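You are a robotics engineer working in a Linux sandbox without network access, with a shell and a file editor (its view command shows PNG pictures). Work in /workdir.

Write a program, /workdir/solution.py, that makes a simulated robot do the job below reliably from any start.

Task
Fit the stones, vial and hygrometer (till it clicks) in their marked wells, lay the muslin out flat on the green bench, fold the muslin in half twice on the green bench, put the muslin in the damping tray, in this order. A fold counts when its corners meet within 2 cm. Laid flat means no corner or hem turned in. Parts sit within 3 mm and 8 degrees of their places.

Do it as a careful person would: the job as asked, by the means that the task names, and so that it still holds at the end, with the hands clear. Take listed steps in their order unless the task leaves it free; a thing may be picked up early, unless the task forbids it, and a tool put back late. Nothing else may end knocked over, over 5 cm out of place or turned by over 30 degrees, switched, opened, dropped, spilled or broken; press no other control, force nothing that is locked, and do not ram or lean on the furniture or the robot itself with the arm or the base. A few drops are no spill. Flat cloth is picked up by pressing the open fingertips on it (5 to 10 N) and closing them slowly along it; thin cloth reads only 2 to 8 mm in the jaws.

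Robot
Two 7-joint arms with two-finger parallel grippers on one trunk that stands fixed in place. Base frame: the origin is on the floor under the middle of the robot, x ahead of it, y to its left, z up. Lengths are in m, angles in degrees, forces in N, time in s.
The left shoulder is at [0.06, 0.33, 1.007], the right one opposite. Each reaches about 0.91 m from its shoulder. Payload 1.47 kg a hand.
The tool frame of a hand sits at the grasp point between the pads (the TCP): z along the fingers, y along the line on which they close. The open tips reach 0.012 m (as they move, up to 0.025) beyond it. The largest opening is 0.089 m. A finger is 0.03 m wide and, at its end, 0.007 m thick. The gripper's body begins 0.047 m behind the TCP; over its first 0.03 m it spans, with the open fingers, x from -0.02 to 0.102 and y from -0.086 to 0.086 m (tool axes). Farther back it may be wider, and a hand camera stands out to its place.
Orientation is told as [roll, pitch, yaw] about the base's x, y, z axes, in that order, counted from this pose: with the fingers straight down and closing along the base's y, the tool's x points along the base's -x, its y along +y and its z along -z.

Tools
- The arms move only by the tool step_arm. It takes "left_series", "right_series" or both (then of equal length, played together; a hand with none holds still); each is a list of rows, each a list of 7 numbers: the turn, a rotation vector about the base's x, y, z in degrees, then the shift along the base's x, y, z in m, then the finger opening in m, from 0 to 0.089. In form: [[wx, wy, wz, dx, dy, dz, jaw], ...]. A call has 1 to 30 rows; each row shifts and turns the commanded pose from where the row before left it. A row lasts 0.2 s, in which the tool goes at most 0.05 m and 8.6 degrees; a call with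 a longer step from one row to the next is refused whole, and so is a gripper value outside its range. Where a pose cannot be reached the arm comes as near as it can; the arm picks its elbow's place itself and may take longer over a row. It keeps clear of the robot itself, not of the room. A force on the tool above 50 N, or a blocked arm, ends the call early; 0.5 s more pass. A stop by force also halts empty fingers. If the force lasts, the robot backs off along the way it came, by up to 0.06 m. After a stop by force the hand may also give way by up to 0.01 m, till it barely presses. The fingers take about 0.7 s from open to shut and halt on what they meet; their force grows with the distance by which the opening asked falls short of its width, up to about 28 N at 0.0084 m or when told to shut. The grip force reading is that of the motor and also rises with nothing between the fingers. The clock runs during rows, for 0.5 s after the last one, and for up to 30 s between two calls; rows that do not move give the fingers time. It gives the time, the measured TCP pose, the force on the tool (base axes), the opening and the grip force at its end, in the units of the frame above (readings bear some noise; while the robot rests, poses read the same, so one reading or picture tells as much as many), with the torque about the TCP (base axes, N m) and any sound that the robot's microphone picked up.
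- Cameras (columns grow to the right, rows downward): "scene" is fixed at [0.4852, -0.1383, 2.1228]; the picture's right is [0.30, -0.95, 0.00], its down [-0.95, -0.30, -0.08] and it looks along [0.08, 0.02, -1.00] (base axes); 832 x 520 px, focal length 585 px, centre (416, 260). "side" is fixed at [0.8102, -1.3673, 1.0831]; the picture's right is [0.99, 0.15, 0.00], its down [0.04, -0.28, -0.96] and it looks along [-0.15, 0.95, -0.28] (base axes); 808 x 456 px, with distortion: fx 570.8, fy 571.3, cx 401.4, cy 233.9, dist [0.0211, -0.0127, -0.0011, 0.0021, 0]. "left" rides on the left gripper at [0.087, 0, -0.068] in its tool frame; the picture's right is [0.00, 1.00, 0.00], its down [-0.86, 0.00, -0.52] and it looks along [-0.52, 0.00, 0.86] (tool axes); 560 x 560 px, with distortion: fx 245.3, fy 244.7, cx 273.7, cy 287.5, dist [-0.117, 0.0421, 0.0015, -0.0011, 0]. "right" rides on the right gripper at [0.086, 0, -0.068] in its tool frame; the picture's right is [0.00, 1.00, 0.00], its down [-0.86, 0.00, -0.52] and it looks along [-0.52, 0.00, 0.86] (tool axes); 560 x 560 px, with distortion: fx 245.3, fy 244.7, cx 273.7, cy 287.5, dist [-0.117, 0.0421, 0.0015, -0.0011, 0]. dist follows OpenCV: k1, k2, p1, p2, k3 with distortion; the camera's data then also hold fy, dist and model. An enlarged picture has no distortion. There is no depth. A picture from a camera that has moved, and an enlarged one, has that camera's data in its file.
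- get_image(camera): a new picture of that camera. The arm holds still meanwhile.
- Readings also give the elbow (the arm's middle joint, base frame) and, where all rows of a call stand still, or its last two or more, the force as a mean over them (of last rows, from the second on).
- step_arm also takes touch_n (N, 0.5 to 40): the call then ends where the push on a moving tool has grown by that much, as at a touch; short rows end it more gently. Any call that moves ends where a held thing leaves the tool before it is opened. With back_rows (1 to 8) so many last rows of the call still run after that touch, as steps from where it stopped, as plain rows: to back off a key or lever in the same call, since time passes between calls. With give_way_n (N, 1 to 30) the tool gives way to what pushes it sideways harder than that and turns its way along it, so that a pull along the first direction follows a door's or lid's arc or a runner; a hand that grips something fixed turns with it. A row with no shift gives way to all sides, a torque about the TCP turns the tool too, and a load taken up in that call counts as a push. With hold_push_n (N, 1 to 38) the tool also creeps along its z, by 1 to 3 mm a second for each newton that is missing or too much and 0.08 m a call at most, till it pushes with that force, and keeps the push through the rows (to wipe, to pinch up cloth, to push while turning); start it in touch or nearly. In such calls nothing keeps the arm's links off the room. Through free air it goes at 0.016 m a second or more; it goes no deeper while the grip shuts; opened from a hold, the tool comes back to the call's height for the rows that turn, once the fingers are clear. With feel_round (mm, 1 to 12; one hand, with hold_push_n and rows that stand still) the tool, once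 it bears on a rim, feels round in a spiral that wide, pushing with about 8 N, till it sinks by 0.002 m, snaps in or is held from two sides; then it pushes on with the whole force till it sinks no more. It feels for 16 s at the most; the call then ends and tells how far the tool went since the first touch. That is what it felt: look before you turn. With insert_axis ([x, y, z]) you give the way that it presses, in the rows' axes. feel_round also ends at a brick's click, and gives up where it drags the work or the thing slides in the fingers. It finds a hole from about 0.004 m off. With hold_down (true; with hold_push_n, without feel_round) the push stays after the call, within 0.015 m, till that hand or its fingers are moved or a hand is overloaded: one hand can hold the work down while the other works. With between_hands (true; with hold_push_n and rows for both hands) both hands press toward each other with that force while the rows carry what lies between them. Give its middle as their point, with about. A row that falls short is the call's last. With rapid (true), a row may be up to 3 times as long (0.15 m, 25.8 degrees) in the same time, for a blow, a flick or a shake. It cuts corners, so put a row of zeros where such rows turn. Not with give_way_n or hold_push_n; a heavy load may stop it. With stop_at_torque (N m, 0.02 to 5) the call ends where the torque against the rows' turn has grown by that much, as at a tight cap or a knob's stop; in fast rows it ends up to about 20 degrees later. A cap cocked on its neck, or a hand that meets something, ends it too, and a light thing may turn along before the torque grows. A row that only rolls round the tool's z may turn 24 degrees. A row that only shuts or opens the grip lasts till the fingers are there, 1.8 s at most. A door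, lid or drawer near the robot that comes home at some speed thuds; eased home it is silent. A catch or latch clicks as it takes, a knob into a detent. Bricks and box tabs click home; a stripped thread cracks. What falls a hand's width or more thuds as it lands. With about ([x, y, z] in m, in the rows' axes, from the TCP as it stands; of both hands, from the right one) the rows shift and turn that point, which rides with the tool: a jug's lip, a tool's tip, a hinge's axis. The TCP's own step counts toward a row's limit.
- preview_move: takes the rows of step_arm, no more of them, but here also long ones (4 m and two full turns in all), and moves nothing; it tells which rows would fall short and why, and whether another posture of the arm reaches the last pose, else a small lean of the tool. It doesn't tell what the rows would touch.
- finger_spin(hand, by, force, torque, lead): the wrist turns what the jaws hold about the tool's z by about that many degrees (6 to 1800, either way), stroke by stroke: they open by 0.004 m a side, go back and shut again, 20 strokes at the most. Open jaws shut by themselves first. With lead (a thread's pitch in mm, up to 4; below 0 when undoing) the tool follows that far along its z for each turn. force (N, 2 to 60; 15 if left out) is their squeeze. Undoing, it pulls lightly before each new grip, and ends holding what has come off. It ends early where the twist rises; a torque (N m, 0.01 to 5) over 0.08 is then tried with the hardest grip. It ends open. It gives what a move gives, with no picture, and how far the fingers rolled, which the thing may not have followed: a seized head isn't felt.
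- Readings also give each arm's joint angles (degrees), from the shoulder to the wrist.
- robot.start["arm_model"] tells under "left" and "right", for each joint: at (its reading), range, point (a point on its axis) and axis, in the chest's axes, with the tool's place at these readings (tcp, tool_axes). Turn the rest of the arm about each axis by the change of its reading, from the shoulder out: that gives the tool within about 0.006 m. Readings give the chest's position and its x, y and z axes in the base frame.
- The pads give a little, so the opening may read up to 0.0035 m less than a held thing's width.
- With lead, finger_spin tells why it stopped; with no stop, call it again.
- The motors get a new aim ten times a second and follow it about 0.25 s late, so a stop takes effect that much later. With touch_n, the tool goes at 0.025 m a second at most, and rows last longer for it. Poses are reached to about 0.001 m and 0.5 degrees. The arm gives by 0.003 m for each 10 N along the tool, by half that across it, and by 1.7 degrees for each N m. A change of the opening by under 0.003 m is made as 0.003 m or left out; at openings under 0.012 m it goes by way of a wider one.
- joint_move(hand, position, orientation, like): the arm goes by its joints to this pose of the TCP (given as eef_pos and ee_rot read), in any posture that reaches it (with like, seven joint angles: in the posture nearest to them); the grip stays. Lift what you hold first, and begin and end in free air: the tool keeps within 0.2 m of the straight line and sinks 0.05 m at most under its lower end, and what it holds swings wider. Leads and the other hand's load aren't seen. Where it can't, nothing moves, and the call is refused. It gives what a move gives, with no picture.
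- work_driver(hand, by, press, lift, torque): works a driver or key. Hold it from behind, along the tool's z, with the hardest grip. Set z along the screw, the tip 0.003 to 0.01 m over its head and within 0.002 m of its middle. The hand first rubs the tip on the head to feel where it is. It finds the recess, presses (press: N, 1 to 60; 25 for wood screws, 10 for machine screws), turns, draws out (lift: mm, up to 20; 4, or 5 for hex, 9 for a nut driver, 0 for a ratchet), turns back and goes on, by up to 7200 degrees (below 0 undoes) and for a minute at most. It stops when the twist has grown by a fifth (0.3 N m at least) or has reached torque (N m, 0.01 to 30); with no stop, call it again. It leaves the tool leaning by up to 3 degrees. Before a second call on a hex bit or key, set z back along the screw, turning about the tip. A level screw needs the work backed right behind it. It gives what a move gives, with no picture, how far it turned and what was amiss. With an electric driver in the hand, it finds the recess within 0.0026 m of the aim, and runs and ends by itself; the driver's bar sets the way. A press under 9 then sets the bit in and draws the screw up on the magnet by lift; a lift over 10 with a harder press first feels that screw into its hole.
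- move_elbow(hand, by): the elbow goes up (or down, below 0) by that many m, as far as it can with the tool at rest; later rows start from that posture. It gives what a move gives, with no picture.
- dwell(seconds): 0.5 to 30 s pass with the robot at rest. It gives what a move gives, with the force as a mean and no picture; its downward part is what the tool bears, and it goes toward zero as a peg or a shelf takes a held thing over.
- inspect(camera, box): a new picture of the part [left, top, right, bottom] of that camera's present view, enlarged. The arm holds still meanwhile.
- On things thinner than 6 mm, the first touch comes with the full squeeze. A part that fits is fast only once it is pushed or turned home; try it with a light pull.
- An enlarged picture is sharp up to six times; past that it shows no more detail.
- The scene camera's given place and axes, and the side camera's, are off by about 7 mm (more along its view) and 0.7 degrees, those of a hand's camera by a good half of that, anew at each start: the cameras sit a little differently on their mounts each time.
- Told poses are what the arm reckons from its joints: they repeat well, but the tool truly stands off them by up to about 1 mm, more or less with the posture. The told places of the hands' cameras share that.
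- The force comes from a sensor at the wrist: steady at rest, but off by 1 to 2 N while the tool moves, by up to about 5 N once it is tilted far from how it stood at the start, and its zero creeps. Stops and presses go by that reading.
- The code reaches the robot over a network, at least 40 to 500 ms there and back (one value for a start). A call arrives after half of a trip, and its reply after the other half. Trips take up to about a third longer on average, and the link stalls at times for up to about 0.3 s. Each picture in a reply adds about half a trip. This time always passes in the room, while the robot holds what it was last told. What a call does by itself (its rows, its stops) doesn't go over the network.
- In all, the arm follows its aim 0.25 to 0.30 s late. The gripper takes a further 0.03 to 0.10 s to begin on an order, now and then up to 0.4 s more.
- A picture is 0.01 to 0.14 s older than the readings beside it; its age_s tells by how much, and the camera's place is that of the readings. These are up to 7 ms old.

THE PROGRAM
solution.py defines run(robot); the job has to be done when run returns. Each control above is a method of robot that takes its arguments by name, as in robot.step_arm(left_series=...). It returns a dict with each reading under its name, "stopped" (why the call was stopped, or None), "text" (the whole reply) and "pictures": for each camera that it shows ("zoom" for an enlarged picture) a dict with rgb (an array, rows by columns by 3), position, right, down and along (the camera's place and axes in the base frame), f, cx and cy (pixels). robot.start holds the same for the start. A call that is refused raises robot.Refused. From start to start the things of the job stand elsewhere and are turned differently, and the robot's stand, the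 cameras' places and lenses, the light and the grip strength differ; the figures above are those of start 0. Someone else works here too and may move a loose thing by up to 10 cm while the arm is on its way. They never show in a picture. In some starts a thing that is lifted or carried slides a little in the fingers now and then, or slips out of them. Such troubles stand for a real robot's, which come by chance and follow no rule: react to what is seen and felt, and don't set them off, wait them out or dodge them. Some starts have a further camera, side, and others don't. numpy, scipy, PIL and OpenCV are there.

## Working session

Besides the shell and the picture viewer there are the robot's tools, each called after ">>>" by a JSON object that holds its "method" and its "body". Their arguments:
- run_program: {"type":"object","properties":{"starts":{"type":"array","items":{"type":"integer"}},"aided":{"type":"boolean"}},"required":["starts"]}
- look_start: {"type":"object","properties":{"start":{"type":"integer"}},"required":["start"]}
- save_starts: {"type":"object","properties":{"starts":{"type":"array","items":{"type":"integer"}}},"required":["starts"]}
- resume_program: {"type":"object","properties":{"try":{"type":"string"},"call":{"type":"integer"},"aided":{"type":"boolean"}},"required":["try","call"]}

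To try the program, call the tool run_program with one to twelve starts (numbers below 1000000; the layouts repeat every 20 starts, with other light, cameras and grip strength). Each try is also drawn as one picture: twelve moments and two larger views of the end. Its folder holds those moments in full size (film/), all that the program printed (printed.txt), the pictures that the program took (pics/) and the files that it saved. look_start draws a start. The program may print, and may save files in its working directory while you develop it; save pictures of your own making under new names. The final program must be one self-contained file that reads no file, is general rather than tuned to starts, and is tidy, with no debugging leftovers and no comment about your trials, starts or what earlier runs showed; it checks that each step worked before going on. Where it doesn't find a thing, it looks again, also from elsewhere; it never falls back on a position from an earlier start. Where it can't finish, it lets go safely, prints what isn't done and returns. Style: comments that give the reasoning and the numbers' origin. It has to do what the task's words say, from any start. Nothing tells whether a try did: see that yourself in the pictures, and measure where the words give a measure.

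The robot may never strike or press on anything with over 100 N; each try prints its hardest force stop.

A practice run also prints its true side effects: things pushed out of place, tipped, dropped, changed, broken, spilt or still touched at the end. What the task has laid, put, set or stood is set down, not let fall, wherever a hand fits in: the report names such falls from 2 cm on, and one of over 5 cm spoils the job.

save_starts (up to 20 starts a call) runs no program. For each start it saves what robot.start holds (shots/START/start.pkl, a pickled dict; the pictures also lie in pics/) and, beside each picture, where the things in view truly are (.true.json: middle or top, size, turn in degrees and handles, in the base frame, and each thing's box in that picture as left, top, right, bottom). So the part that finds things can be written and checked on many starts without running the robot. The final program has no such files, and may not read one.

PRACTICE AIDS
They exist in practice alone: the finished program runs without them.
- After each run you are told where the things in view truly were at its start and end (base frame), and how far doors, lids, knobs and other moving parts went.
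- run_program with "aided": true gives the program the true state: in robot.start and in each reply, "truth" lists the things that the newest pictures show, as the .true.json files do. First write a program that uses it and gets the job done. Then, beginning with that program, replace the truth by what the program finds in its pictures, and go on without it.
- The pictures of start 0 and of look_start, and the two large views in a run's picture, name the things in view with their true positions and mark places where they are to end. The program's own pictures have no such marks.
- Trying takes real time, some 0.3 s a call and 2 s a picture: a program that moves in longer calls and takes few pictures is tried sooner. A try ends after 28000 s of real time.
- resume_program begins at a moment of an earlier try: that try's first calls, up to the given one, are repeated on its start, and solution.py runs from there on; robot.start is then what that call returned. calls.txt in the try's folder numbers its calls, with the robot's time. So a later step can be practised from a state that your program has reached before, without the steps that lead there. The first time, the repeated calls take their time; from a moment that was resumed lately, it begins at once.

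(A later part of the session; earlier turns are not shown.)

View /workdir/v/m.png

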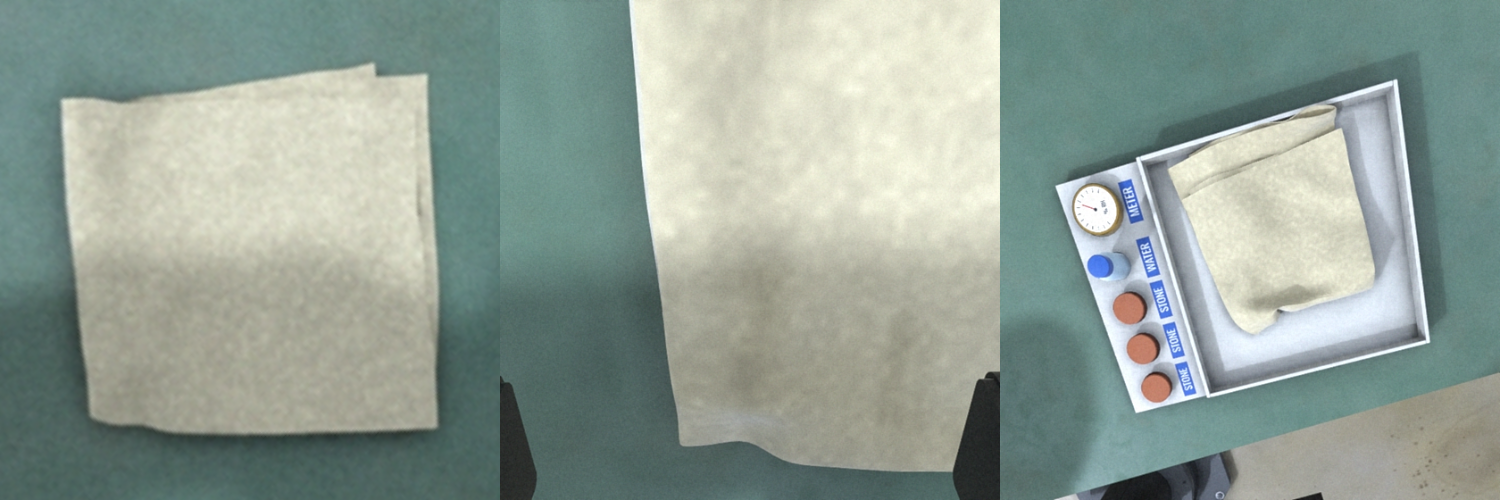

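```bash
cd /workdir; ls -la . src dev; wc -l src/*.py; cat build.sh buildx.sh dev/run2.py dev/y_common.py dev/y3.py dev/last.sh
```

```text
.:
total 136
drwxr-xr-x  10 agent agent  4096 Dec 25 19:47 .
drwxr-xr-x  22 root  root   4096 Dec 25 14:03 ..
drwxr-xr-x   2 agent agent  4096 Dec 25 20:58 __pycache__
-rwxr-xr-x   1 agent agent    86 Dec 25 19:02 build.sh
-rwxr-xr-x   1 agent agent   137 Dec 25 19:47 buildx.sh
drwxr-xr-x   2 agent agent  4096 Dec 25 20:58 dev
drwxr-xr-x   2 agent agent  4096 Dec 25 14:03 pics
drwxr-xr-x 100 agent agent  4096 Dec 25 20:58 runs
drwxr-xr-x  22 agent agent  4096 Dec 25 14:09 shots
-rw-r--r--   1 agent agent 86754 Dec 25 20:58 solution.py
drwxr-xr-x   2 agent agent  4096 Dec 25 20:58 src
drwxr-xr-x   3 agent agent  4096 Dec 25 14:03 start0
drwxr-xr-x   2 agent agent  4096 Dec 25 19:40 v

dev:
total 224
drwxr-xr-x  2 agent agent  4096 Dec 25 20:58 .
drwxr-xr-x 10 agent agent  4096 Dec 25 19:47 ..
-rw-r--r--  1 agent agent  6570 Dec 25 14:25 base.py
-rw-r--r--  1 agent agent   377 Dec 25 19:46 callno.py
-rw-r--r--  1 agent agent  2651 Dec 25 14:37 cam.py
-rw-r--r--  1 agent agent 11376 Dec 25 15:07 cloth1.py
-rw-r--r--  1 agent agent   671 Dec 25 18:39 corn.py
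-rw-r--r--  1 agent agent  1164 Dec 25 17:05 crop.py
-rwxr-xr-x  1 agent agent   360 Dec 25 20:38 last.sh
-rw-r--r--  1 agent agent   187 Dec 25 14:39 log.py
-rw-r--r--  1 agent agent  3146 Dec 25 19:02 mock.py
-rw-r--r--  1 agent agent   596 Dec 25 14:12 mont.py
-rw-r--r--  1 agent agent  1202 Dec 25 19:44 pairs.py
-rw-r--r--  1 agent agent   974 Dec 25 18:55 parts.py
-rw-r--r--  1 agent agent  1222 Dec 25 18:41 pinches.py
-rw-r--r--  1 agent agent  2114 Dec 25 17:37 report.py
-rw-r--r--  1 agent agent   752 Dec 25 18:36 rows.py
-rw-r--r--  1 agent agent   243 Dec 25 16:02 run.py
-rw-r--r--  1 agent agent   837 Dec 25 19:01 run2.py
-rw-r--r--  1 agent agent  1105 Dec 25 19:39 seq.py
-rw-r--r--  1 agent agent  1136 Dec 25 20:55 source.py
-rw-r--r--  1 agent agent   235 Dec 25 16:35 stack.py
-rw-r--r--  1 agent agent   814 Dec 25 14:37 t1.py
-rw-r--r--  1 agent agent   694 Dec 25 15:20 t10.py
-rw-r--r--  1 agent agent   912 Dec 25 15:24 t11.py
-rw-r--r--  1 agent agent  1183 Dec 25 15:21 t12.py
-rw-r--r--  1 agent agent  1135 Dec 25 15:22 t13.py
-rw-r--r--  1 agent agent   827 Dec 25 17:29 t14.py
-rw-r--r--  1 agent agent  1080 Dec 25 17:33 t15.py
-rw-r--r--  1 agent agent   996 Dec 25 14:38 t2.py
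-rw-r--r--  1 agent agent   610 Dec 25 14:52 t3.py
-rw-r--r--  1 agent agent   810 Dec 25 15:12 t4.py
-rw-r--r--  1 agent agent  1754 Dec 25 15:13 t5.py
-rw-r--r--  1 agent agent  2231 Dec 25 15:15 t6.py
-rw-r--r--  1 agent agent  1975 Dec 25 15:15 t7.py
-rw-r--r--  1 agent agent  1566 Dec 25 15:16 t8.py
-rw-r--r--  1 agent agent   532 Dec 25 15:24 t9.py
-rw-r--r--  1 agent agent  1660 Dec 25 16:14 x1.py
-rw-r--r--  1 agent agent  2532 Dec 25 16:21 x2.py
-rw-r--r--  1 agent agent   476 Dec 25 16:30 x3.py
-rw-r--r--  1 agent agent   900 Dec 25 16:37 x4.py
-rw-r--r--  1 agent agent   546 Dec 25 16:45 x5.py
-rw-r--r--  1 agent agent  2354 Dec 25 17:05 x6.py
-rw-r--r--  1 agent agent  2722 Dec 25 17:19 x7.py
-rw-r--r--  1 agent agent 14710 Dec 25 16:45 x_cloth.py
-rw-r--r--  1 agent agent  2458 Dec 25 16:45 x_common.py
-rw-r--r--  1 agent agent  2962 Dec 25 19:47 y1.py
-rw-r--r--  1 agent agent  2294 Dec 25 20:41 y2.py
-rw-r--r--  1 agent agent   738 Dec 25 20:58 y3.py
-rw-r--r--  1 agent agent  1336 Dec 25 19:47 y_common.py

src:
total 108
drwxr-xr-x  2 agent agent  4096 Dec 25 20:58 .
drwxr-xr-x 10 agent agent  4096 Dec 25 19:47 ..
-rw-r--r--  1 agent agent 10536 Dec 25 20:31 a_arms.py
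-rw-r--r--  1 agent agent  9516 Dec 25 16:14 b_eyes.py
-rw-r--r--  1 agent agent  6708 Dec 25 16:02 c_tray.py
-rw-r--r--  1 agent agent  2530 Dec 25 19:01 d_parts.py
-rw-r--r--  1 agent agent  4912 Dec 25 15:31 e_bench.py
-rw-r--r--  1 agent agent  9470 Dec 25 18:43 f_fit.py
-rw-r--r--  1 agent agent  5165 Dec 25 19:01 g_sheet.py
-rw-r--r--  1 agent agent 13025 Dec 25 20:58 h_cloth.py
-rw-r--r--  1 agent agent 10660 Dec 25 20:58 i_flatten.py
-rw-r--r--  1 agent agent  7399 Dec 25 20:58 j_fold.py
  240 src/a_arms.py
  181 src/b_eyes.py
  139 src/c_tray.py
   43 src/d_parts.py
   95 src/e_bench.py
  168 src/f_fit.py
   94 src/g_sheet.py
  234 src/h_cloth.py
  178 src/i_flatten.py
  134 src/j_fold.py
 1506 total
#!/bin/sh
cat dev/log.py src/[a-j]_*.py dev/report.py ${1:-dev/run2.py} > solution.py
#!/bin/sh
cat dev/log.py src/[a-j]_*.py dev/report.py dev/x_common.py dev/y_common.py $1 > solution.py; python -m py_compile solution.py

ROUNDS = 16
def run(robot):
    import traceback
    try:
        place = Workplace(robot)
        place.survey()
        place.calibrate()
        L = layout(place)
        print('layout', L)
        Fitter(place).run()
        place.see_tray()
        handler = Handler(place)
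        sheet = Flattener(handler).run()
        folder = Folder(handler)
        packet = folder.fold_twice(sheet)
        if packet is not None:
            print('stow', folder.stow(packet)); note('tray')
            handler.look_at('right', place.tray.centre)
            v = place.eyes.zoom('right', at_height(place.tray.centre, BAY_Z), 0.24)
            report(handler, v, Sheet(evenly(evenly(place.tray.xy(BAY_MIDDLE + BAY_HALF * SQUARE).repeat(20, 0)))), BAY_Z)
        handler.travel({})
    except Exception:
        print(traceback.format_exc())

def corners(place, tag):
    t = truth_of(place, cams=('right', 'left', 'scene'))
    C = np.array(t['own_corners']); mm = lambda a: (np.asarray(a) * 1e3).round().astype(int).tolist()
    print('TRUE', tag, mm(C), 'sides', mm(length(C - np.roll(C, -1, 0))), 'top', t.get('top_z'), [place.arms.width(h) for h in HANDS])

VIEWS = []
def snap(place, cam, tag, box=None):
    robot = place.arms.robot
    r = robot.get_image(camera=cam) if box is None else robot.inspect(camera=cam, box=box)
    im = cv2.resize(r['pictures'][cam if box is None else 'zoom']['rgb'], (375, 375), interpolation=cv2.INTER_AREA)
    cv2.putText(im, tag, (3, 20), 0, 0.7, (255, 255, 0), 2); VIEWS.append(im)
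    S = VIEWS + [im * 0] * (-len(VIEWS) % 4)
    cv2.imwrite('views.png', np.vstack([np.hstack(S[i:i + 4]) for i in range(0, len(S), 4)])[..., ::-1])

def resumed(robot):
    place = quick_setup(robot); handler = Handler(place)
    handler.expected = np.array(truth_of(place)['centre'][:2])
    return place, handler

def finish(place, handler, folder, packet):
    print('stow', folder.stow(packet)); note('tray')
    handler.look_at('right', place.tray.centre)
    v = place.eyes.zoom('right', at_height(place.tray.centre, BAY_Z), 0.24)
    report(handler, v, Sheet(evenly(evenly(place.tray.xy(BAY_MIDDLE + BAY_HALF * SQUARE).repeat(20, 0)))), BAY_Z)

ROUNDS = 5
def run(robot):
    import traceback
    try:
        place, handler = resumed(robot)
        arms = place.arms; folder = Folder(handler); sheet = handler.look()
        carry, pinch = handler.carry, handler.pinch
        def hooked(stations, **o):
            r = carry(stations, **o); corners(place, 'carried'); snap(place, 'right', 'carried'); return r
        def pinched(*a, **o):
            r = pinch(*a, **o); corners(place, 'pinched'); snap(place, 'right', 'pinched'); return r
        handler.carry, handler.pinch = hooked, pinched
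        note('fold2')
        packet = folder.fold(sheet, folder.take_strip)
        finish(place, handler, folder, packet)
    except Exception:
        print(traceback.format_exc())
#!/bin/sh
# shows the log of the last run and stacks its views and plans in v/m.png
d=$(ls -d runs/* | tail -1); echo $d; grep -v "^fingers\|^band\|shift " $d/log.txt | cut -c1-${1:-200}
python -c "
import cv2,numpy as np
I=[cv2.imread('$d/'+n) for n in ('views.png','plans.png')]
cv2.imwrite('v/m.png',np.vstack([i for i in I if i is not None]))" 2>/dev/null
```

```bash
cd /workdir; cat src/a_arms.py src/b_eyes.py
```

```text
import itertools

import cv2
import numpy as np
from scipy import ndimage, optimize
from scipy.spatial.transform import Rotation

HANDS = ('left', 'right')
SHOULDER = {'left': np.array([0.06, 0.33, 1.007]), 'right': np.array([0.06, -0.33, 1.007])}
OPEN = 0.089
BENCH_Z = 0.73
FINGERS_DOWN = np.diag([-1.0, 1.0, -1.0])      # the tool's axes at roll = pitch = yaw = 0


class Failed(Exception):
    """A step of the job could not be finished."""


# ---------------------------------------------------------------- plane geometry

def unit(v):
    v = np.asarray(v, float)
    return v / max(np.linalg.norm(v), 1e-12)


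def length(v):
    return np.linalg.norm(v, axis=-1)


def heading(v):
    return float(np.degrees(np.arctan2(v[1], v[0])))


def toward(degrees):
    a = np.radians(degrees)
    return np.stack([np.cos(a), np.sin(a)], -1)


def wrap(degrees):
    return (degrees + 180.0) % 360.0 - 180.0


def cross(a, b):
    return a[..., 0] * b[..., 1] - a[..., 1] * b[..., 0]


def left_of(v):
    return np.stack([-v[..., 1], v[..., 0]], -1)


def at_height(xy, z):
    xy = np.asarray(xy, float)
    return np.concatenate([xy, np.broadcast_to(z, xy.shape[:-1])[..., None]], -1)


def other(hand):
    return 'left' if hand == 'right' else 'right'


# ---------------------------------------------------------------- moving the arms

def tip_length(jaw):
    """How far the fingertips reach beyond the TCP: they swing on an arc as they close."""
    return float(np.interp(jaw, [0, 0.015, 0.03, 0.05, 0.07, OPEN],
                           [0.0243, 0.0249, 0.0248, 0.0227, 0.0185, 0.012]))


class Pose:
    """Place of the TCP, yaw, lean and opening. The yaw is not wrapped, so that it also tells
    which way round the wrist turns. The lean points where the fingers point, in degrees."""

    def __init__(self, p, yaw, lean=(0, 0), jaw=0.0):
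        self.p, self.yaw = np.array(p, float), float(yaw)
        self.lean, self.jaw = np.array(lean, float), float(jaw)

    @classmethod
    def from_axes(cls, p, axes, near_yaw, jaw):
        z = axes[:, 2]
        lean = unit(z[:2]) * np.degrees(np.arctan2(length(z[:2]), -z[2]))
        upright = Rotation.from_rotvec([-lean[1], lean[0], 0], degrees=True).as_matrix()
        yaw = heading((upright @ axes @ FINGERS_DOWN)[:, 0])
        return cls(p, near_yaw + wrap(yaw - near_yaw), lean, jaw)

    @property
    def xy(self):
        return self.p[:2]

    @property
    def z(self):
        return self.p[2]

    @property
    def axes(self):
        lean = Rotation.from_rotvec([self.lean[1], -self.lean[0], 0], degrees=True)
        return (lean * Rotation.from_euler('z', self.yaw, degrees=True)).as_matrix() @ FINGERS_DOWN

    def but(self, p=None, xy=None, z=None, yaw=None, lean=None, jaw=None):
        p = np.array(self.p if p is None else p, float)
        if xy is not None:
            p[:2] = xy
        if z is not None:
            p[2] = z
        return Pose(p, self.yaw if yaw is None else yaw, self.lean if lean is None else lean,
                    self.jaw if jaw is None else jaw)

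    def mix(self, to, t):
        return Pose(self.p + t * (to.p - self.p), self.yaw + t * (to.yaw - self.yaw),
                    self.lean + t * (to.lean - self.lean), self.jaw + t * (to.jaw - self.jaw))


def azimuth(hand, p):
    return heading(np.asarray(p)[:2] - SHOULDER[hand][:2])


def spare_reach(hand, pose):
    """By the arm model the wrist lies 0.247 m behind the TCP and 0.076 m toward the shoulder,
    and can get 0.649 m away from the shoulder."""
    z, d = pose.axes[:, 2], pose.p - SHOULDER[hand]
    out = unit([d[0], d[1], 0])
    return 0.649 - length(d - 0.247 * z - 0.076 * unit(out - z * (out @ z)))


def leaned(hand, pose, way=None, most=60):
    """The pose, with the fingers leaning outward just so far that the arm reaches it."""
    way = unit(pose.xy - SHOULDER[hand][:2]) if way is None else np.asarray(way, float)
    for angle in np.arange(0, most + 0.1, 2.5):
        result = pose.but(lean=pose.lean + angle * way)
        if spare_reach(hand, result) >= 0.02:
            break
    return result


class Arms:
    """Turns poses into rows of step_arm and keeps track of what was commanded."""

    def __init__(self, robot):
        self.robot, self.reply, self.heard, self.cmd = robot, robot.start, '', {}
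        for hand in HANDS:
            wrist = self.reply[hand + '_joint angles'][6] * (1 if hand == 'left' else -1)
            place, width = self.reply[hand + '_eef_pos'], self.width(hand)
            self.cmd[hand] = Pose.from_axes(place, self.axes(hand), azimuth(hand, place) + 180 + wrist,
                                            width if width > 0.01 else 0.0)

    def axes(self, hand):
        turn = Rotation.from_euler('xyz', self.reply[hand + '_ee_rot'], degrees=True)
        return turn.as_matrix() @ FINGERS_DOWN

    def pose(self, hand):
        cmd = self.cmd[hand]
        return Pose.from_axes(self.reply[hand + '_eef_pos'], self.axes(hand), cmd.yaw, cmd.jaw)

    def width(self, hand):
        return self.reply[hand + '_width']

    def force(self, hand):
        return np.array(self.reply[hand + '_wrist_force'])

    def wrist_yaw(self, hand, places, yaw, period=180, near=None):
        """Of the yaws that equal this one but for the period, the one nearest to `near` that the
        wrist can hold at all the places. Its stop lies where the yaw equals the arm's azimuth."""
        azimuths = [azimuth(hand, p) for p in np.atleast_2d(places)]
        low, high = max(azimuths) + 12, min(azimuths) + 348
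        near = self.cmd[hand].yaw if near is None else near
        options = yaw + period * np.arange(-8, 9)
        beyond = np.maximum(np.maximum(low - options, options - high), 0)
        return float(np.clip(options[np.argmin(1000 * beyond + abs(options - near))], low, high))

    def play(self, paths, **options):
        """One row for each pose of the paths. Returns why the robot stopped early, or None."""
        for first in range(0, len(next(iter(paths.values()))), 30):
            series = {}
            for hand, path in paths.items():
                rows = series[hand + '_series'] = []
                for pose in path[first:first + 30]:
                    before, self.cmd[hand] = self.cmd[hand], pose
                    turn = Rotation.from_matrix(pose.axes @ before.axes.T).as_rotvec(degrees=True)
                    rows.append([float(v) for v in (*turn, *(pose.p - before.p), np.clip(pose.jaw, 0, OPEN))])
            self.reply = self.robot.step_arm(**series, **options)
            self.heard += self.reply['text']
            extra = [l for l in self.reply['text'].split('\n') if not l.startswith(('time', 'left_', 'right_', 'chest', 'stopped')) and 'joints allow' not in l]  #DEV
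            if extra: print('   TEXT', extra)  #DEV
            stopped = self.reply['stopped']
            open('joints.txt', 'a').write('%.1f %s\n' % (self.reply['time'], '  |  '.join('%s y%.0f l%s %s' % (self.cmd[h].p.round(2), self.cmd[h].yaw, self.cmd[h].lean.round(), np.round(self.reply[h + '_joint angles']).astype(int).tolist()) for h in HANDS)))  #DEV
            push = options.get('hold_push_n', 0)
            lag = max(length(self.pose(hand).p - self.cmd[hand].p) for hand in paths)
            if not stopped and not push and lag > 0.008: print('   lag', self.reply['time'], [(self.pose(h).p - self.cmd[h].p).round(3).tolist() for h in paths])  #DEV
            if not stopped and not push and lag > 0.03:
                stopped = 'the arm fell short'
            if stopped or push:
                for hand in paths:
                    # A pushing tool has crept along its axis, and gives by 0.3 mm a newton.
                    reached = self.pose(hand)
                    self.cmd[hand] = reached.but(p=reached.p + 0.0003 * push * (not stopped) * reached.axes[:, 2])
            if stopped:
                if 'touch_n' not in options or 'force on the tool changed' not in stopped: print('   STOP', self.reply['time'], stopped)  #DEV
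                return stopped
        return None

    def go(self, goals, step=0.045, turn=8.0, rest=0, **options):
        """Moves the hands together through their goals (a pose or a list of poses each)."""
        goals = {h: g if isinstance(g, list) else [g] for h, g in goals.items()}
        paths = {h: [self.cmd[h]] for h in goals}
        for k in range(max(map(len, goals.values()))):
            legs = {h: (paths[h][-1], g[min(k, len(g) - 1)]) for h, g in goals.items()}
            rows = max(max(length(b.p - a.p) / step, (abs(b.yaw - a.yaw) + length(b.lean - a.lean)) / turn, 1)
                       for a, b in legs.values())
            rows = int(np.ceil(rows - 1e-9))
            for h, (a, b) in legs.items():
                paths[h] += [a.mix(b, (i + 1) / rows) for i in range(rows)]
        return self.play({h: path[1:] + [path[-1]] * rest for h, path in paths.items()}, **options)

    def unwind(self, hand):
        """While the upper arm stands upright, joints 1 and 3 can drift against each other toward
        their stops. This turns them back; it needs free air round the hand."""
        pose = self.pose(hand)
        if abs(self.reply[hand + '_joint angles'][2]) > 50 and pose.z > 0.95:
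            print('   unwind', hand, self.reply[hand + '_joint angles'])  #DEV
            try:
                self.reply = self.robot.joint_move(hand=hand, position=pose.p.tolist(),
                                                   orientation=list(self.reply[hand + '_ee_rot']),
                                                   like=[azimuth(hand, pose.p), 0, 0, 110, 0, 75, 0])
            except self.robot.Refused:
                print('   REFUSED')  #DEV
                return
            self.cmd[hand] = self.pose(hand)

    def point(self, hand, in_tool):
        """Where a point that rides with the tool is now."""
        return self.pose(hand).p + self.axes(hand) @ in_tool

    def settle(self, hand, xy, in_tool=np.zeros(3)):
        """Brings that point over xy, taking out the millimetre or so by which the arm misses a pose."""
        for _ in range(3):
            miss = xy - self.point(hand, in_tool)[:2]
            if length(miss) > 0.00025:
                self.go({hand: self.cmd[hand].but(xy=self.cmd[hand].xy + miss)})

    def touch_down(self, hand, lowest, force=3, step=0.004):
        """Lowers the hand till it feels something. Returns whether it did."""
        return bool(self.go({hand: self.cmd[hand].but(z=lowest)}, step=step, touch_n=force))


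# ---------------------------------------------------------------- cameras

CAMERA_IN_TOOL = np.array([0.087, 0, -0.068])
CAMERA_AXES = np.array([[0, 1, 0], [-0.855, 0, -0.519], [-0.519, 0, 0.855]])     # right, down, along


class View:
    """A hand camera's picture with its place. `mount` corrects the told place: a shift and a
    rotation vector, both in the tool's axes. `white` is the bench's tint in this camera."""

    def __init__(self, picture, tool, mount, white):
        self.picture, self.tool, self.white, self.rgb = picture, tool, white, picture['rgb']
        tool_axes = tool.axes
        self.at = np.array(picture['position'], float) + tool_axes @ mount[:3]
        told = np.array([picture['right'], picture['down'], picture['along']], float)
        self.axes = told @ Rotation.from_rotvec(tool_axes @ mount[3:6]).as_matrix().T
        self.focal = np.array([picture['f'], picture.get('fy') or picture['f']])
        self.centre = np.array([picture['cx'], picture['cy']]) - 0.5    # array indices are pixel middles
        self.dist = np.zeros(5) if picture.get('dist') is None else np.array(picture['dist'], float)

    def mounted(self, mount):
        return View(self.picture, self.tool, mount, self.white)

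    def pixel(self, points):
        c = (np.asarray(points, float) - self.at) @ self.axes.T
        x, y = np.moveaxis(np.clip(c[..., :2] / np.maximum(c[..., 2:], 1e-4), -3, 3), -1, 0)
        k1, k2, p1, p2, k3 = self.dist
        r = x * x + y * y
        g = 1 + r * (k1 + r * (k2 + r * k3))
        return self.centre + self.focal * np.stack([x * g + 2 * p1 * x * y + p2 * (r + 2 * x * x),
                                                    y * g + p1 * (r + 2 * y * y) + 2 * p2 * x * y], -1)

    def holds(self, pixels, margin=1):
        size = np.array(self.rgb.shape[1::-1])
        return np.all((pixels >= margin) & (pixels <= size - 1 - margin), -1)

    def hit(self, pixels, z):
        """Where the pixels' rays meet the level plane at height z."""
        seen = ((np.asarray(pixels, float) - self.centre) / self.focal).reshape(-1, 1, 2)
        ideal = cv2.undistortPointsIter(seen, np.eye(3), self.dist, None, None, (cv2.TERM_CRITERIA_COUNT, 20, 0))
        rays = at_height(ideal.reshape(np.shape(pixels)), 1.0) @ self.axes
        return self.at[:2] + rays[..., :2] * (z - self.at[2]) / rays[..., 2:]

    def cast(self, points, z):
        """Where points in space appear on the level plane at height z."""
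        rays = np.asarray(points, float) - self.at
        return self.at[:2] + rays[..., :2] * (z - self.at[2]) / rays[..., 2:]


class Map:
    """A square of the bench as seen from straight above: columns along x, rows along y."""

    def __init__(self, centre, half, cell):
        self.origin, self.cell = np.asarray(centre, float)[:2] - half, cell
        self.size = int(round(2 * half / cell))
        steps = np.arange(self.size)
        self.places = self.xy(np.stack(np.meshgrid(steps, steps), -1))

    def xy(self, cells):
        return self.origin + np.asarray(cells, float) * self.cell

    def cells(self, xy):
        return (np.asarray(xy, float) - self.origin) / self.cell

    def draw(self, view, z):
        """The view laid on the plane at height z, and where it has anything to show."""
        pixels = view.pixel(at_height(self.places, z)).astype(np.float32)
        return cv2.remap(view.rgb, pixels[..., 0], pixels[..., 1], cv2.INTER_LINEAR), view.holds(pixels)

    def tints(self, view, z, blur=1.0, shade=1.0):
        """How much warmer and yellower than the bench each place looks, and where that can be
        told: inside the picture, and at most `shade` darker than the bench (the fingers are black)."""
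        image, shown = self.draw(view, z)
        warm, yellow, light = tints(image, blur)
        return warm - view.white[0], yellow - view.white[1], shown & (light > view.white[2] - shade)

    def region(self, polygon):
        mask = np.zeros((self.size, self.size), np.uint8)
        return cv2.fillPoly(mask, [np.round(self.cells(polygon) * 16).astype(np.int32)], 1, shift=4) > 0

    def outlines(self, mask):
        """Outer outlines of the mask's blobs, the largest first."""
        found = cv2.findContours(mask.astype(np.uint8), cv2.RETR_EXTERNAL, cv2.CHAIN_APPROX_NONE)[0]
        return [self.xy(c[:, 0]) for c in sorted(found, key=cv2.contourArea, reverse=True)]


def sample(image, pixels):
    return ndimage.map_coordinates(image, [pixels[..., 1], pixels[..., 0]], order=1, mode='nearest')


def tints(rgb, blur):
    """Logarithms of red over green, of green over blue, and of the brightest of the three. The
    two ratios stay the same in light and shadow; a colour cast only adds a constant to them."""
    red, green, blue = np.moveaxis(np.log(cv2.GaussianBlur(rgb.astype(np.float32), (0, 0), blur) + 4), -1, 0)
    return red - green, green - blue, np.maximum(np.maximum(red, green), blue)


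def area(outline):
    return abs(np.sum(cross(outline, np.roll(outline, -1, 0)))) / 2


def hull(points):
    return cv2.convexHull(np.asarray(points, np.float32))[:, 0].astype(float)


def depth_in(polygon, xy):
    """Distance from the polygon's outline: above zero inside it."""
    return cv2.pointPolygonTest(np.asarray(polygon, np.float32), (float(xy[0]), float(xy[1])), True)


class Eyes:
    """The two hand cameras. Only they are used: no arm hides their view, and their mounts can be measured."""

    def __init__(self, arms):
        self.arms, self.mount, self.white, self.lens = arms, {hand: np.zeros(6) for hand in HANDS}, {}, {}

    def look(self, hand, box=None):
        robot = self.arms.robot
        reply = robot.get_image(camera=hand) if box is None else robot.inspect(camera=hand, box=list(box))
        self.truth = reply.get('truth')  #DEV
        picture = reply['pictures'][hand if box is None else 'zoom']
        if hand not in self.white:
            # Under any colour cast the bench is the one large thing with green above red and blue.
            warm, yellow, light = tints(picture['rgb'], 1.5)
            green = (warm < -0.07) & (yellow > 0.02) & (light > np.log(50))
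            if green.mean() < 0.03:
                raise Failed('the green bench is not in view')
            self.white[hand] = [np.median(values[green]) for values in (warm, yellow, light)]
            self.lens[hand] = picture
        return View(picture, self.arms.pose(hand), self.mount[hand], self.white[hand])

    def zoom(self, hand, point, half):
        """An enlarged picture of what lies within `half` of the point."""
        tool = self.arms.pose(hand)
        told = dict(self.lens[hand], position=tool.p + tool.axes @ CAMERA_IN_TOOL)
        told.update(zip(('right', 'down', 'along'), CAMERA_AXES @ tool.axes.T))
        view = View(told, tool, self.mount[hand], None)
        size = len(view.rgb)
        reach = np.clip(view.focal[0] * half / ((point - view.at) @ view.axes[2]), size / 12, size / 2)
        middle = np.clip(view.pixel(point), reach, size - reach)
        return self.look(hand, [int(v) for v in (*middle - reach, *middle + reach)])

    def pose_to_see(self, hand, camera, target, yaw=None):
        """Pose with the camera at a place, looking 12 degrees off the fingers' direction at the
        target, which then lies in the middle of what the gripper leaves free of the picture."""
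        camera = np.asarray(camera, float)
        yaw = azimuth(hand, camera) + 180 if yaw is None else yaw
        sight, wanted = np.array([-np.sin(np.radians(12)), 0, np.cos(np.radians(12))]), unit(target - camera)
        lean = optimize.least_squares(lambda v: Pose(camera, yaw, v).axes @ sight - wanted, [0.1, 0.1]).x
        pose = Pose(camera, yaw, lean, OPEN)
        return leaned(hand, pose.but(p=camera - pose.axes @ CAMERA_IN_TOOL))

    def mount_by_fingers(self, hand, views):
        """Shifts the camera till the fully open fingers' known outline lies on their dark image."""
        view = views[0].mounted(np.zeros(6))
        axes = view.tool.axes
        grey = ndimage.gaussian_filter(np.mean([v.rgb[..., 1] for v in views], 0), 1.0)
        points, normals = [], []
        for side in (-1, 1):
            y = side * self.arms.width(hand) / 2
            edge = view.tool.p + np.array([[0.015, y + side * 0.006, 0.012], [0.015, y, 0.012],
                                           [-0.015, y, 0.012], [-0.015, y, -0.008]]) @ axes.T
            for a, b, count in zip(edge, edge[1:], (6, 10, 10)):
                points += [a + t * (b - a) for t in np.linspace(0.2, 0.8, count)]
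                normals += [side * left_of(unit(view.pixel(b) - view.pixel(a)))] * count
        points, normals = np.array(points), np.array(normals)

        def cost(shift):
            pixels = view.pixel(points - (shift @ axes.T)[..., None, :])
            near_out, near_in, far_out, far_in = (sample(grey, pixels + k * normals) for k in (1, -1, 3, -3))
            return -np.mean(np.clip((near_out - near_in) / (far_out + far_in + 10), -0.3, 0.3), -1)

        steps = np.linspace(-0.012, 0.012, 25)
        grid = np.stack(np.meshgrid(steps, steps, steps), -1).reshape(-1, 3)
        start = grid[np.argmin(cost(grid))]
        simplex = np.vstack([start, start + 0.0005 * np.eye(3)])
        best = optimize.minimize(cost, start, method='Nelder-Mead', options=dict(initial_simplex=simplex, xatol=2e-5))
        self.mount[hand] = np.r_[best.x, 0, 0, 0]
        print('fingers', hand, (best.x * 1e3).round(1), round(-best.fun, 2))  #DEV
```

```bash
cd /workdir; cat src/g_sheet.py src/e_bench.py
```

```text
# ---------------------------------------------------------------- seeing the muslin

SIDES = np.array([0.331, 0.353])        # the muslin's two sides
CLOTH_Z = BENCH_Z + 0.002


def evenly(outline, step=0.001):
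    """The outline, smoothed, running anticlockwise, with a point each millimetre."""
    line = ndimage.gaussian_filter1d(outline, 1.2, axis=0, mode='wrap')
    if np.sum(cross(line, np.roll(line, -1, 0))) < 0:
        line = line[::-1]
    line = np.vstack([line, line[:1]])
    way = np.r_[0, np.cumsum(length(np.diff(line, axis=0)))]
    return np.stack([np.interp(np.arange(0, way[-1], step), way, values) for values in line.T], -1)


def cloth_mask(place, plan, view):
    """Where the view shows the muslin, and where it could. The muslin looks 0.25 warmer than the
    bench. So do the floor and the tray, which are left out."""
    warm, _, shown = plan.tints(view, CLOTH_Z, 1.2, shade=1.3)
    shown &= ndimage.binary_erosion(plan.region(place.bench), iterations=int(0.006 / plan.cell))
    shown &= ~plan.region(place.tray.outline(0.015))
    mask = (shown & (warm > 0.12)).astype(np.uint8)
    return cv2.morphologyEx(mask, cv2.MORPH_OPEN, np.ones((3, 3), np.uint8)) > 0, shown


class Corner:
    """A tip of the muslin's outline. `hems` point from it along the outline, backward and forward.
    The score is 1 for a sharp right angle between long straight hems, and less for a fold's end."""

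    def __init__(self, outline, index):
        self.index, self.p, count = index, outline[index], len(outline)
        self.hems, middles, straight = [], [], []
        for way in (-1, 1):
            near = outline[(index + way * np.arange(4, 32)) % count]
            middles.append(near.mean(0))
            hem = np.linalg.svd(near - middles[-1])[2][0]
            self.hems.append(hem * np.sign(hem @ (middles[-1] - self.p)))
            runs = (outline[(index + way * np.arange(3, k)) % count] for k in range(20, 90, 10))
            straight.append(sum(abs(cross(r - r[0], unit(r[-1] - r[0]))).max() < 0.0015 + 4e-5 * len(r) for r in runs))
        back, forth = self.hems
        self.angle = np.degrees(np.arccos(np.clip(back @ forth, -1, 1)))
        apex = middles[0] + back * cross(middles[1] - middles[0], forth) / (cross(back, forth) + 1e-9)
        self.blunt = length(outline[(index + np.arange(-8, 9)) % count] - apex).min()
        self.score = (np.exp(-((self.angle - 90) / 18) ** 2 - (max(self.blunt - 0.002, 0) / 0.003) ** 2)
                      * (0.45 + 0.55 * min(straight) / 7))
        self.inward = unit(outline[(index + np.arange(-45, 46)) % count].mean(0) - self.p)


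def corners_of(outline):
    """The places where the outline turns left by more than 22 degrees within 14 mm."""
    before, after = outline - np.roll(outline, 14, 0), np.roll(outline, -14, 0) - outline
    turn = np.degrees(np.arctan2(cross(before, after), np.sum(before * after, 1)))
    peaks = (turn == ndimage.maximum_filter1d(turn, 41, mode='wrap')) & (turn > 22)
    return [Corner(outline, index) for index in np.flatnonzero(peaks)]


def frame_of(outline):
    """The four points, anticlockwise, where the straight lines through the outline's sides meet."""
    box = cv2.boxPoints(cv2.minAreaRect(outline.astype(np.float32))).astype(float)
    box = box if cross(box[1] - box[0], box[2] - box[1]) > 0 else box[::-1]
    lines = []
    for start, end, opposite in zip(box, np.roll(box, -1, 0), np.roll(box, 1, 0)):
        way = unit(end - start)
        along, inward = (outline - start) @ way, (outline - start) @ left_of(way)
        side = (abs(along / length(end - start) - 0.5) < 0.36) & (inward < length(opposite - start) / 2)
        if side.sum() < 10:
            return box
        slope, offset = np.polyfit(along[side], inward[side], 1)
        lines.append((start + offset * left_of(way), way + slope * left_of(way)))
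    return np.array([p + u * cross(q - p, v) / cross(u, v) for (p, u), (q, v) in zip(lines[-1:] + lines, lines)])


class Sheet:
    """The muslin as seen from above. `open` is the share of its area that shows. Of its frame,
    `gaps` tell how far the cloth stays short of each corner, `dent` how far a side strays from
    its line, and `size` the lengths of the two short and the two long sides."""

    def __init__(self, outline):
        self.outline = evenly(outline)
        self.open = area(self.outline) / SIDES.prod()
        self.corners, self.frame = corners_of(self.outline), frame_of(self.outline)
        self.centre = (self.outline.min(0) + self.outline.max(0)) / 2
        self.gaps = np.array([max(-depth_in(self.outline, p), 0) for p in self.frame])
        self.dent = max((abs(depth_in(self.frame, p)) for p in self.outline[::3]
                         if length(self.frame - p).min() > 0.04), default=1.0)
        sides = length(np.roll(self.frame, -1, 0) - self.frame)
        self.size = np.array(sorted((sides[0::2], sides[1::2]), key=sum))

    def flat_within(self, gap):
        """Whether no corner is drawn in by more than the gap, and no hem by about as much."""
        return self.gaps.max() <= gap and self.dent <= gap and (self.size.T >= SIDES - 0.003 - gap).all()


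# ---------------------------------------------------------------- the workplace

class Workplace:
    """What all steps share: the arms, the cameras, and where the bench and the tray are."""

    def __init__(self, robot):
        self.arms = Arms(robot)
        self.eyes = Eyes(self.arms)
        self.bench = self.tray = None

    def survey(self):
        """Each camera looks down on its half of the bench from three places."""
        arms, eyes = self.arms, self.eyes
        views = {hand: [eyes.look(hand)] for hand in HANDS}
        arms.go({hand: arms.cmd[hand].but(xy=SHOULDER[hand][:2] + [0.38, 0], z=1.1, jaw=OPEN) for hand in HANDS})
        for x, y, turn in ((0.42, 0.36, 110), (0.58, 0.33, 180)):
            goals = {}
            for hand, side in zip(HANDS, (1, -1)):
                target = np.array([x, side * y, BENCH_Z])
                goals[hand] = eyes.pose_to_see(hand, target + [0, 0, 0.55], target, 180 + side * (turn - 180))
            arms.go(goals)
            for hand in HANDS:
                views[hand].append(eyes.look(hand))
        plan = Map((0.65, -0.15), 0.9, 0.004)
        green = np.zeros((plan.size, plan.size), bool)
        for hand in HANDS:
            eyes.mount_by_fingers(hand, views[hand])
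            views[hand] = [view.mounted(eyes.mount[hand]) for view in views[hand]]
            for view in views[hand]:
                warm, yellow, shown = plan.tints(view, BENCH_Z)
                green |= shown & (abs(warm) < 0.09) & (abs(yellow) < 0.12)
        green = cv2.morphologyEx(green.astype(np.uint8), cv2.MORPH_OPEN, np.ones((7, 7), np.uint8))
        self.bench = hull(plan.outlines(green)[0])
        cv2.imwrite('bench.png', np.hstack([cv2.polylines(plan.draw(v, BENCH_Z)[0], [plan.cells(self.bench).astype(np.int32)], True, (255, 0, 0)) for h in HANDS for v in views[h][1:]])[..., ::-1])  #DEV
        self.tray = next(filter(None, map(spot_tray, views['right'][::-1] + views['left'][::-1])), None)
        if self.tray is None:
            raise Failed('the tray was not found')

    def view_from(self, hand, camera, target, yaw=None):
        """Takes the camera there, well above everything on the bench, and looks."""
        pose, now = self.eyes.pose_to_see(hand, camera, target, yaw), self.arms.cmd[hand]
        self.arms.go({hand: [now.but(z=max(now.z, min(pose.z, 0.88))), pose]})
        return self.eyes.look(hand)

    def track_tray(self, view):
        """Updates the tray's place from the view. Returns whether it shows the tray."""
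        tray = self.tray.fitted(view)
        if tray is None:
            tray = spot_tray(view)
            tray = tray and tray.fitted(view)
        self.tray = tray or self.tray
        return tray is not None

    def tray_views(self):
        """Views of the tray and what lies round it, from one side after another."""
        for u, v, height in ((0, 0.08, 0.3), (0, -0.12, 0.32), (0.1, 0.1, 0.48), (-0.1, -0.1, 0.48)):
            target = np.array([*self.tray.xy([u, v]), STRIP_Z])
            yaw = self.arms.wrist_yaw('right', target, self.tray.yaw)
            view = self.view_from('right', target + [0, 0, height], target, yaw)
            if self.track_tray(view):
                yield view

    def see_tray(self):
        view = next(self.tray_views(), None)
        if view is None:
            raise Failed('the tray was not found')
        return view

    def calibrate(self):
        """The wells leave half a millimetre of play, so the right camera's mount is measured on
        the strip: from several heights, sides and yaws, which tell its shifts from its tilts."""
        hand = 'right'
        for _ in range(3):
            views, trays = [], []
            middle = np.array([*self.tray.xy([0, 0.12]), STRIP_Z])
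            yaw = self.arms.wrist_yaw(hand, middle, self.tray.yaw)
            spin = 1 if yaw - azimuth(hand, middle) < 180 else -1
            for u, v, height, turn in ((0, 0, 0.32, 150), (0, 0, 0.2, 90), (0.08, 0.03, 0.2, 0), (-0.08, 0.03, 0.2, 0)):
                target = middle + [*np.array([u, v]) @ self.tray.frame, 0]
                view = self.view_from(hand, target + [0, 0, height], target, yaw + spin * turn)
                tray = spot_tray(view)
                tray = tray and tray.fitted(view, free_height=True)
                if tray:
                    views.append(view)
                    trays.append(tray)
            if len(views) >= 3:
                mount, tray, misfit = mount_by_tray(views, trays, self.eyes.mount[hand])
                print('mount', len(views), (mount[:3] * 1e3).round(1), np.degrees(mount[3:]).round(2), round(misfit * 1e3, 2), tray.centre.round(4), round(tray.yaw, 1))  #DEV
                if misfit < 0.0008:
                    self.eyes.mount[hand], self.tray = mount, tray
                    return
            self.see_tray()
        raise Failed('the wells could not be measured')
```

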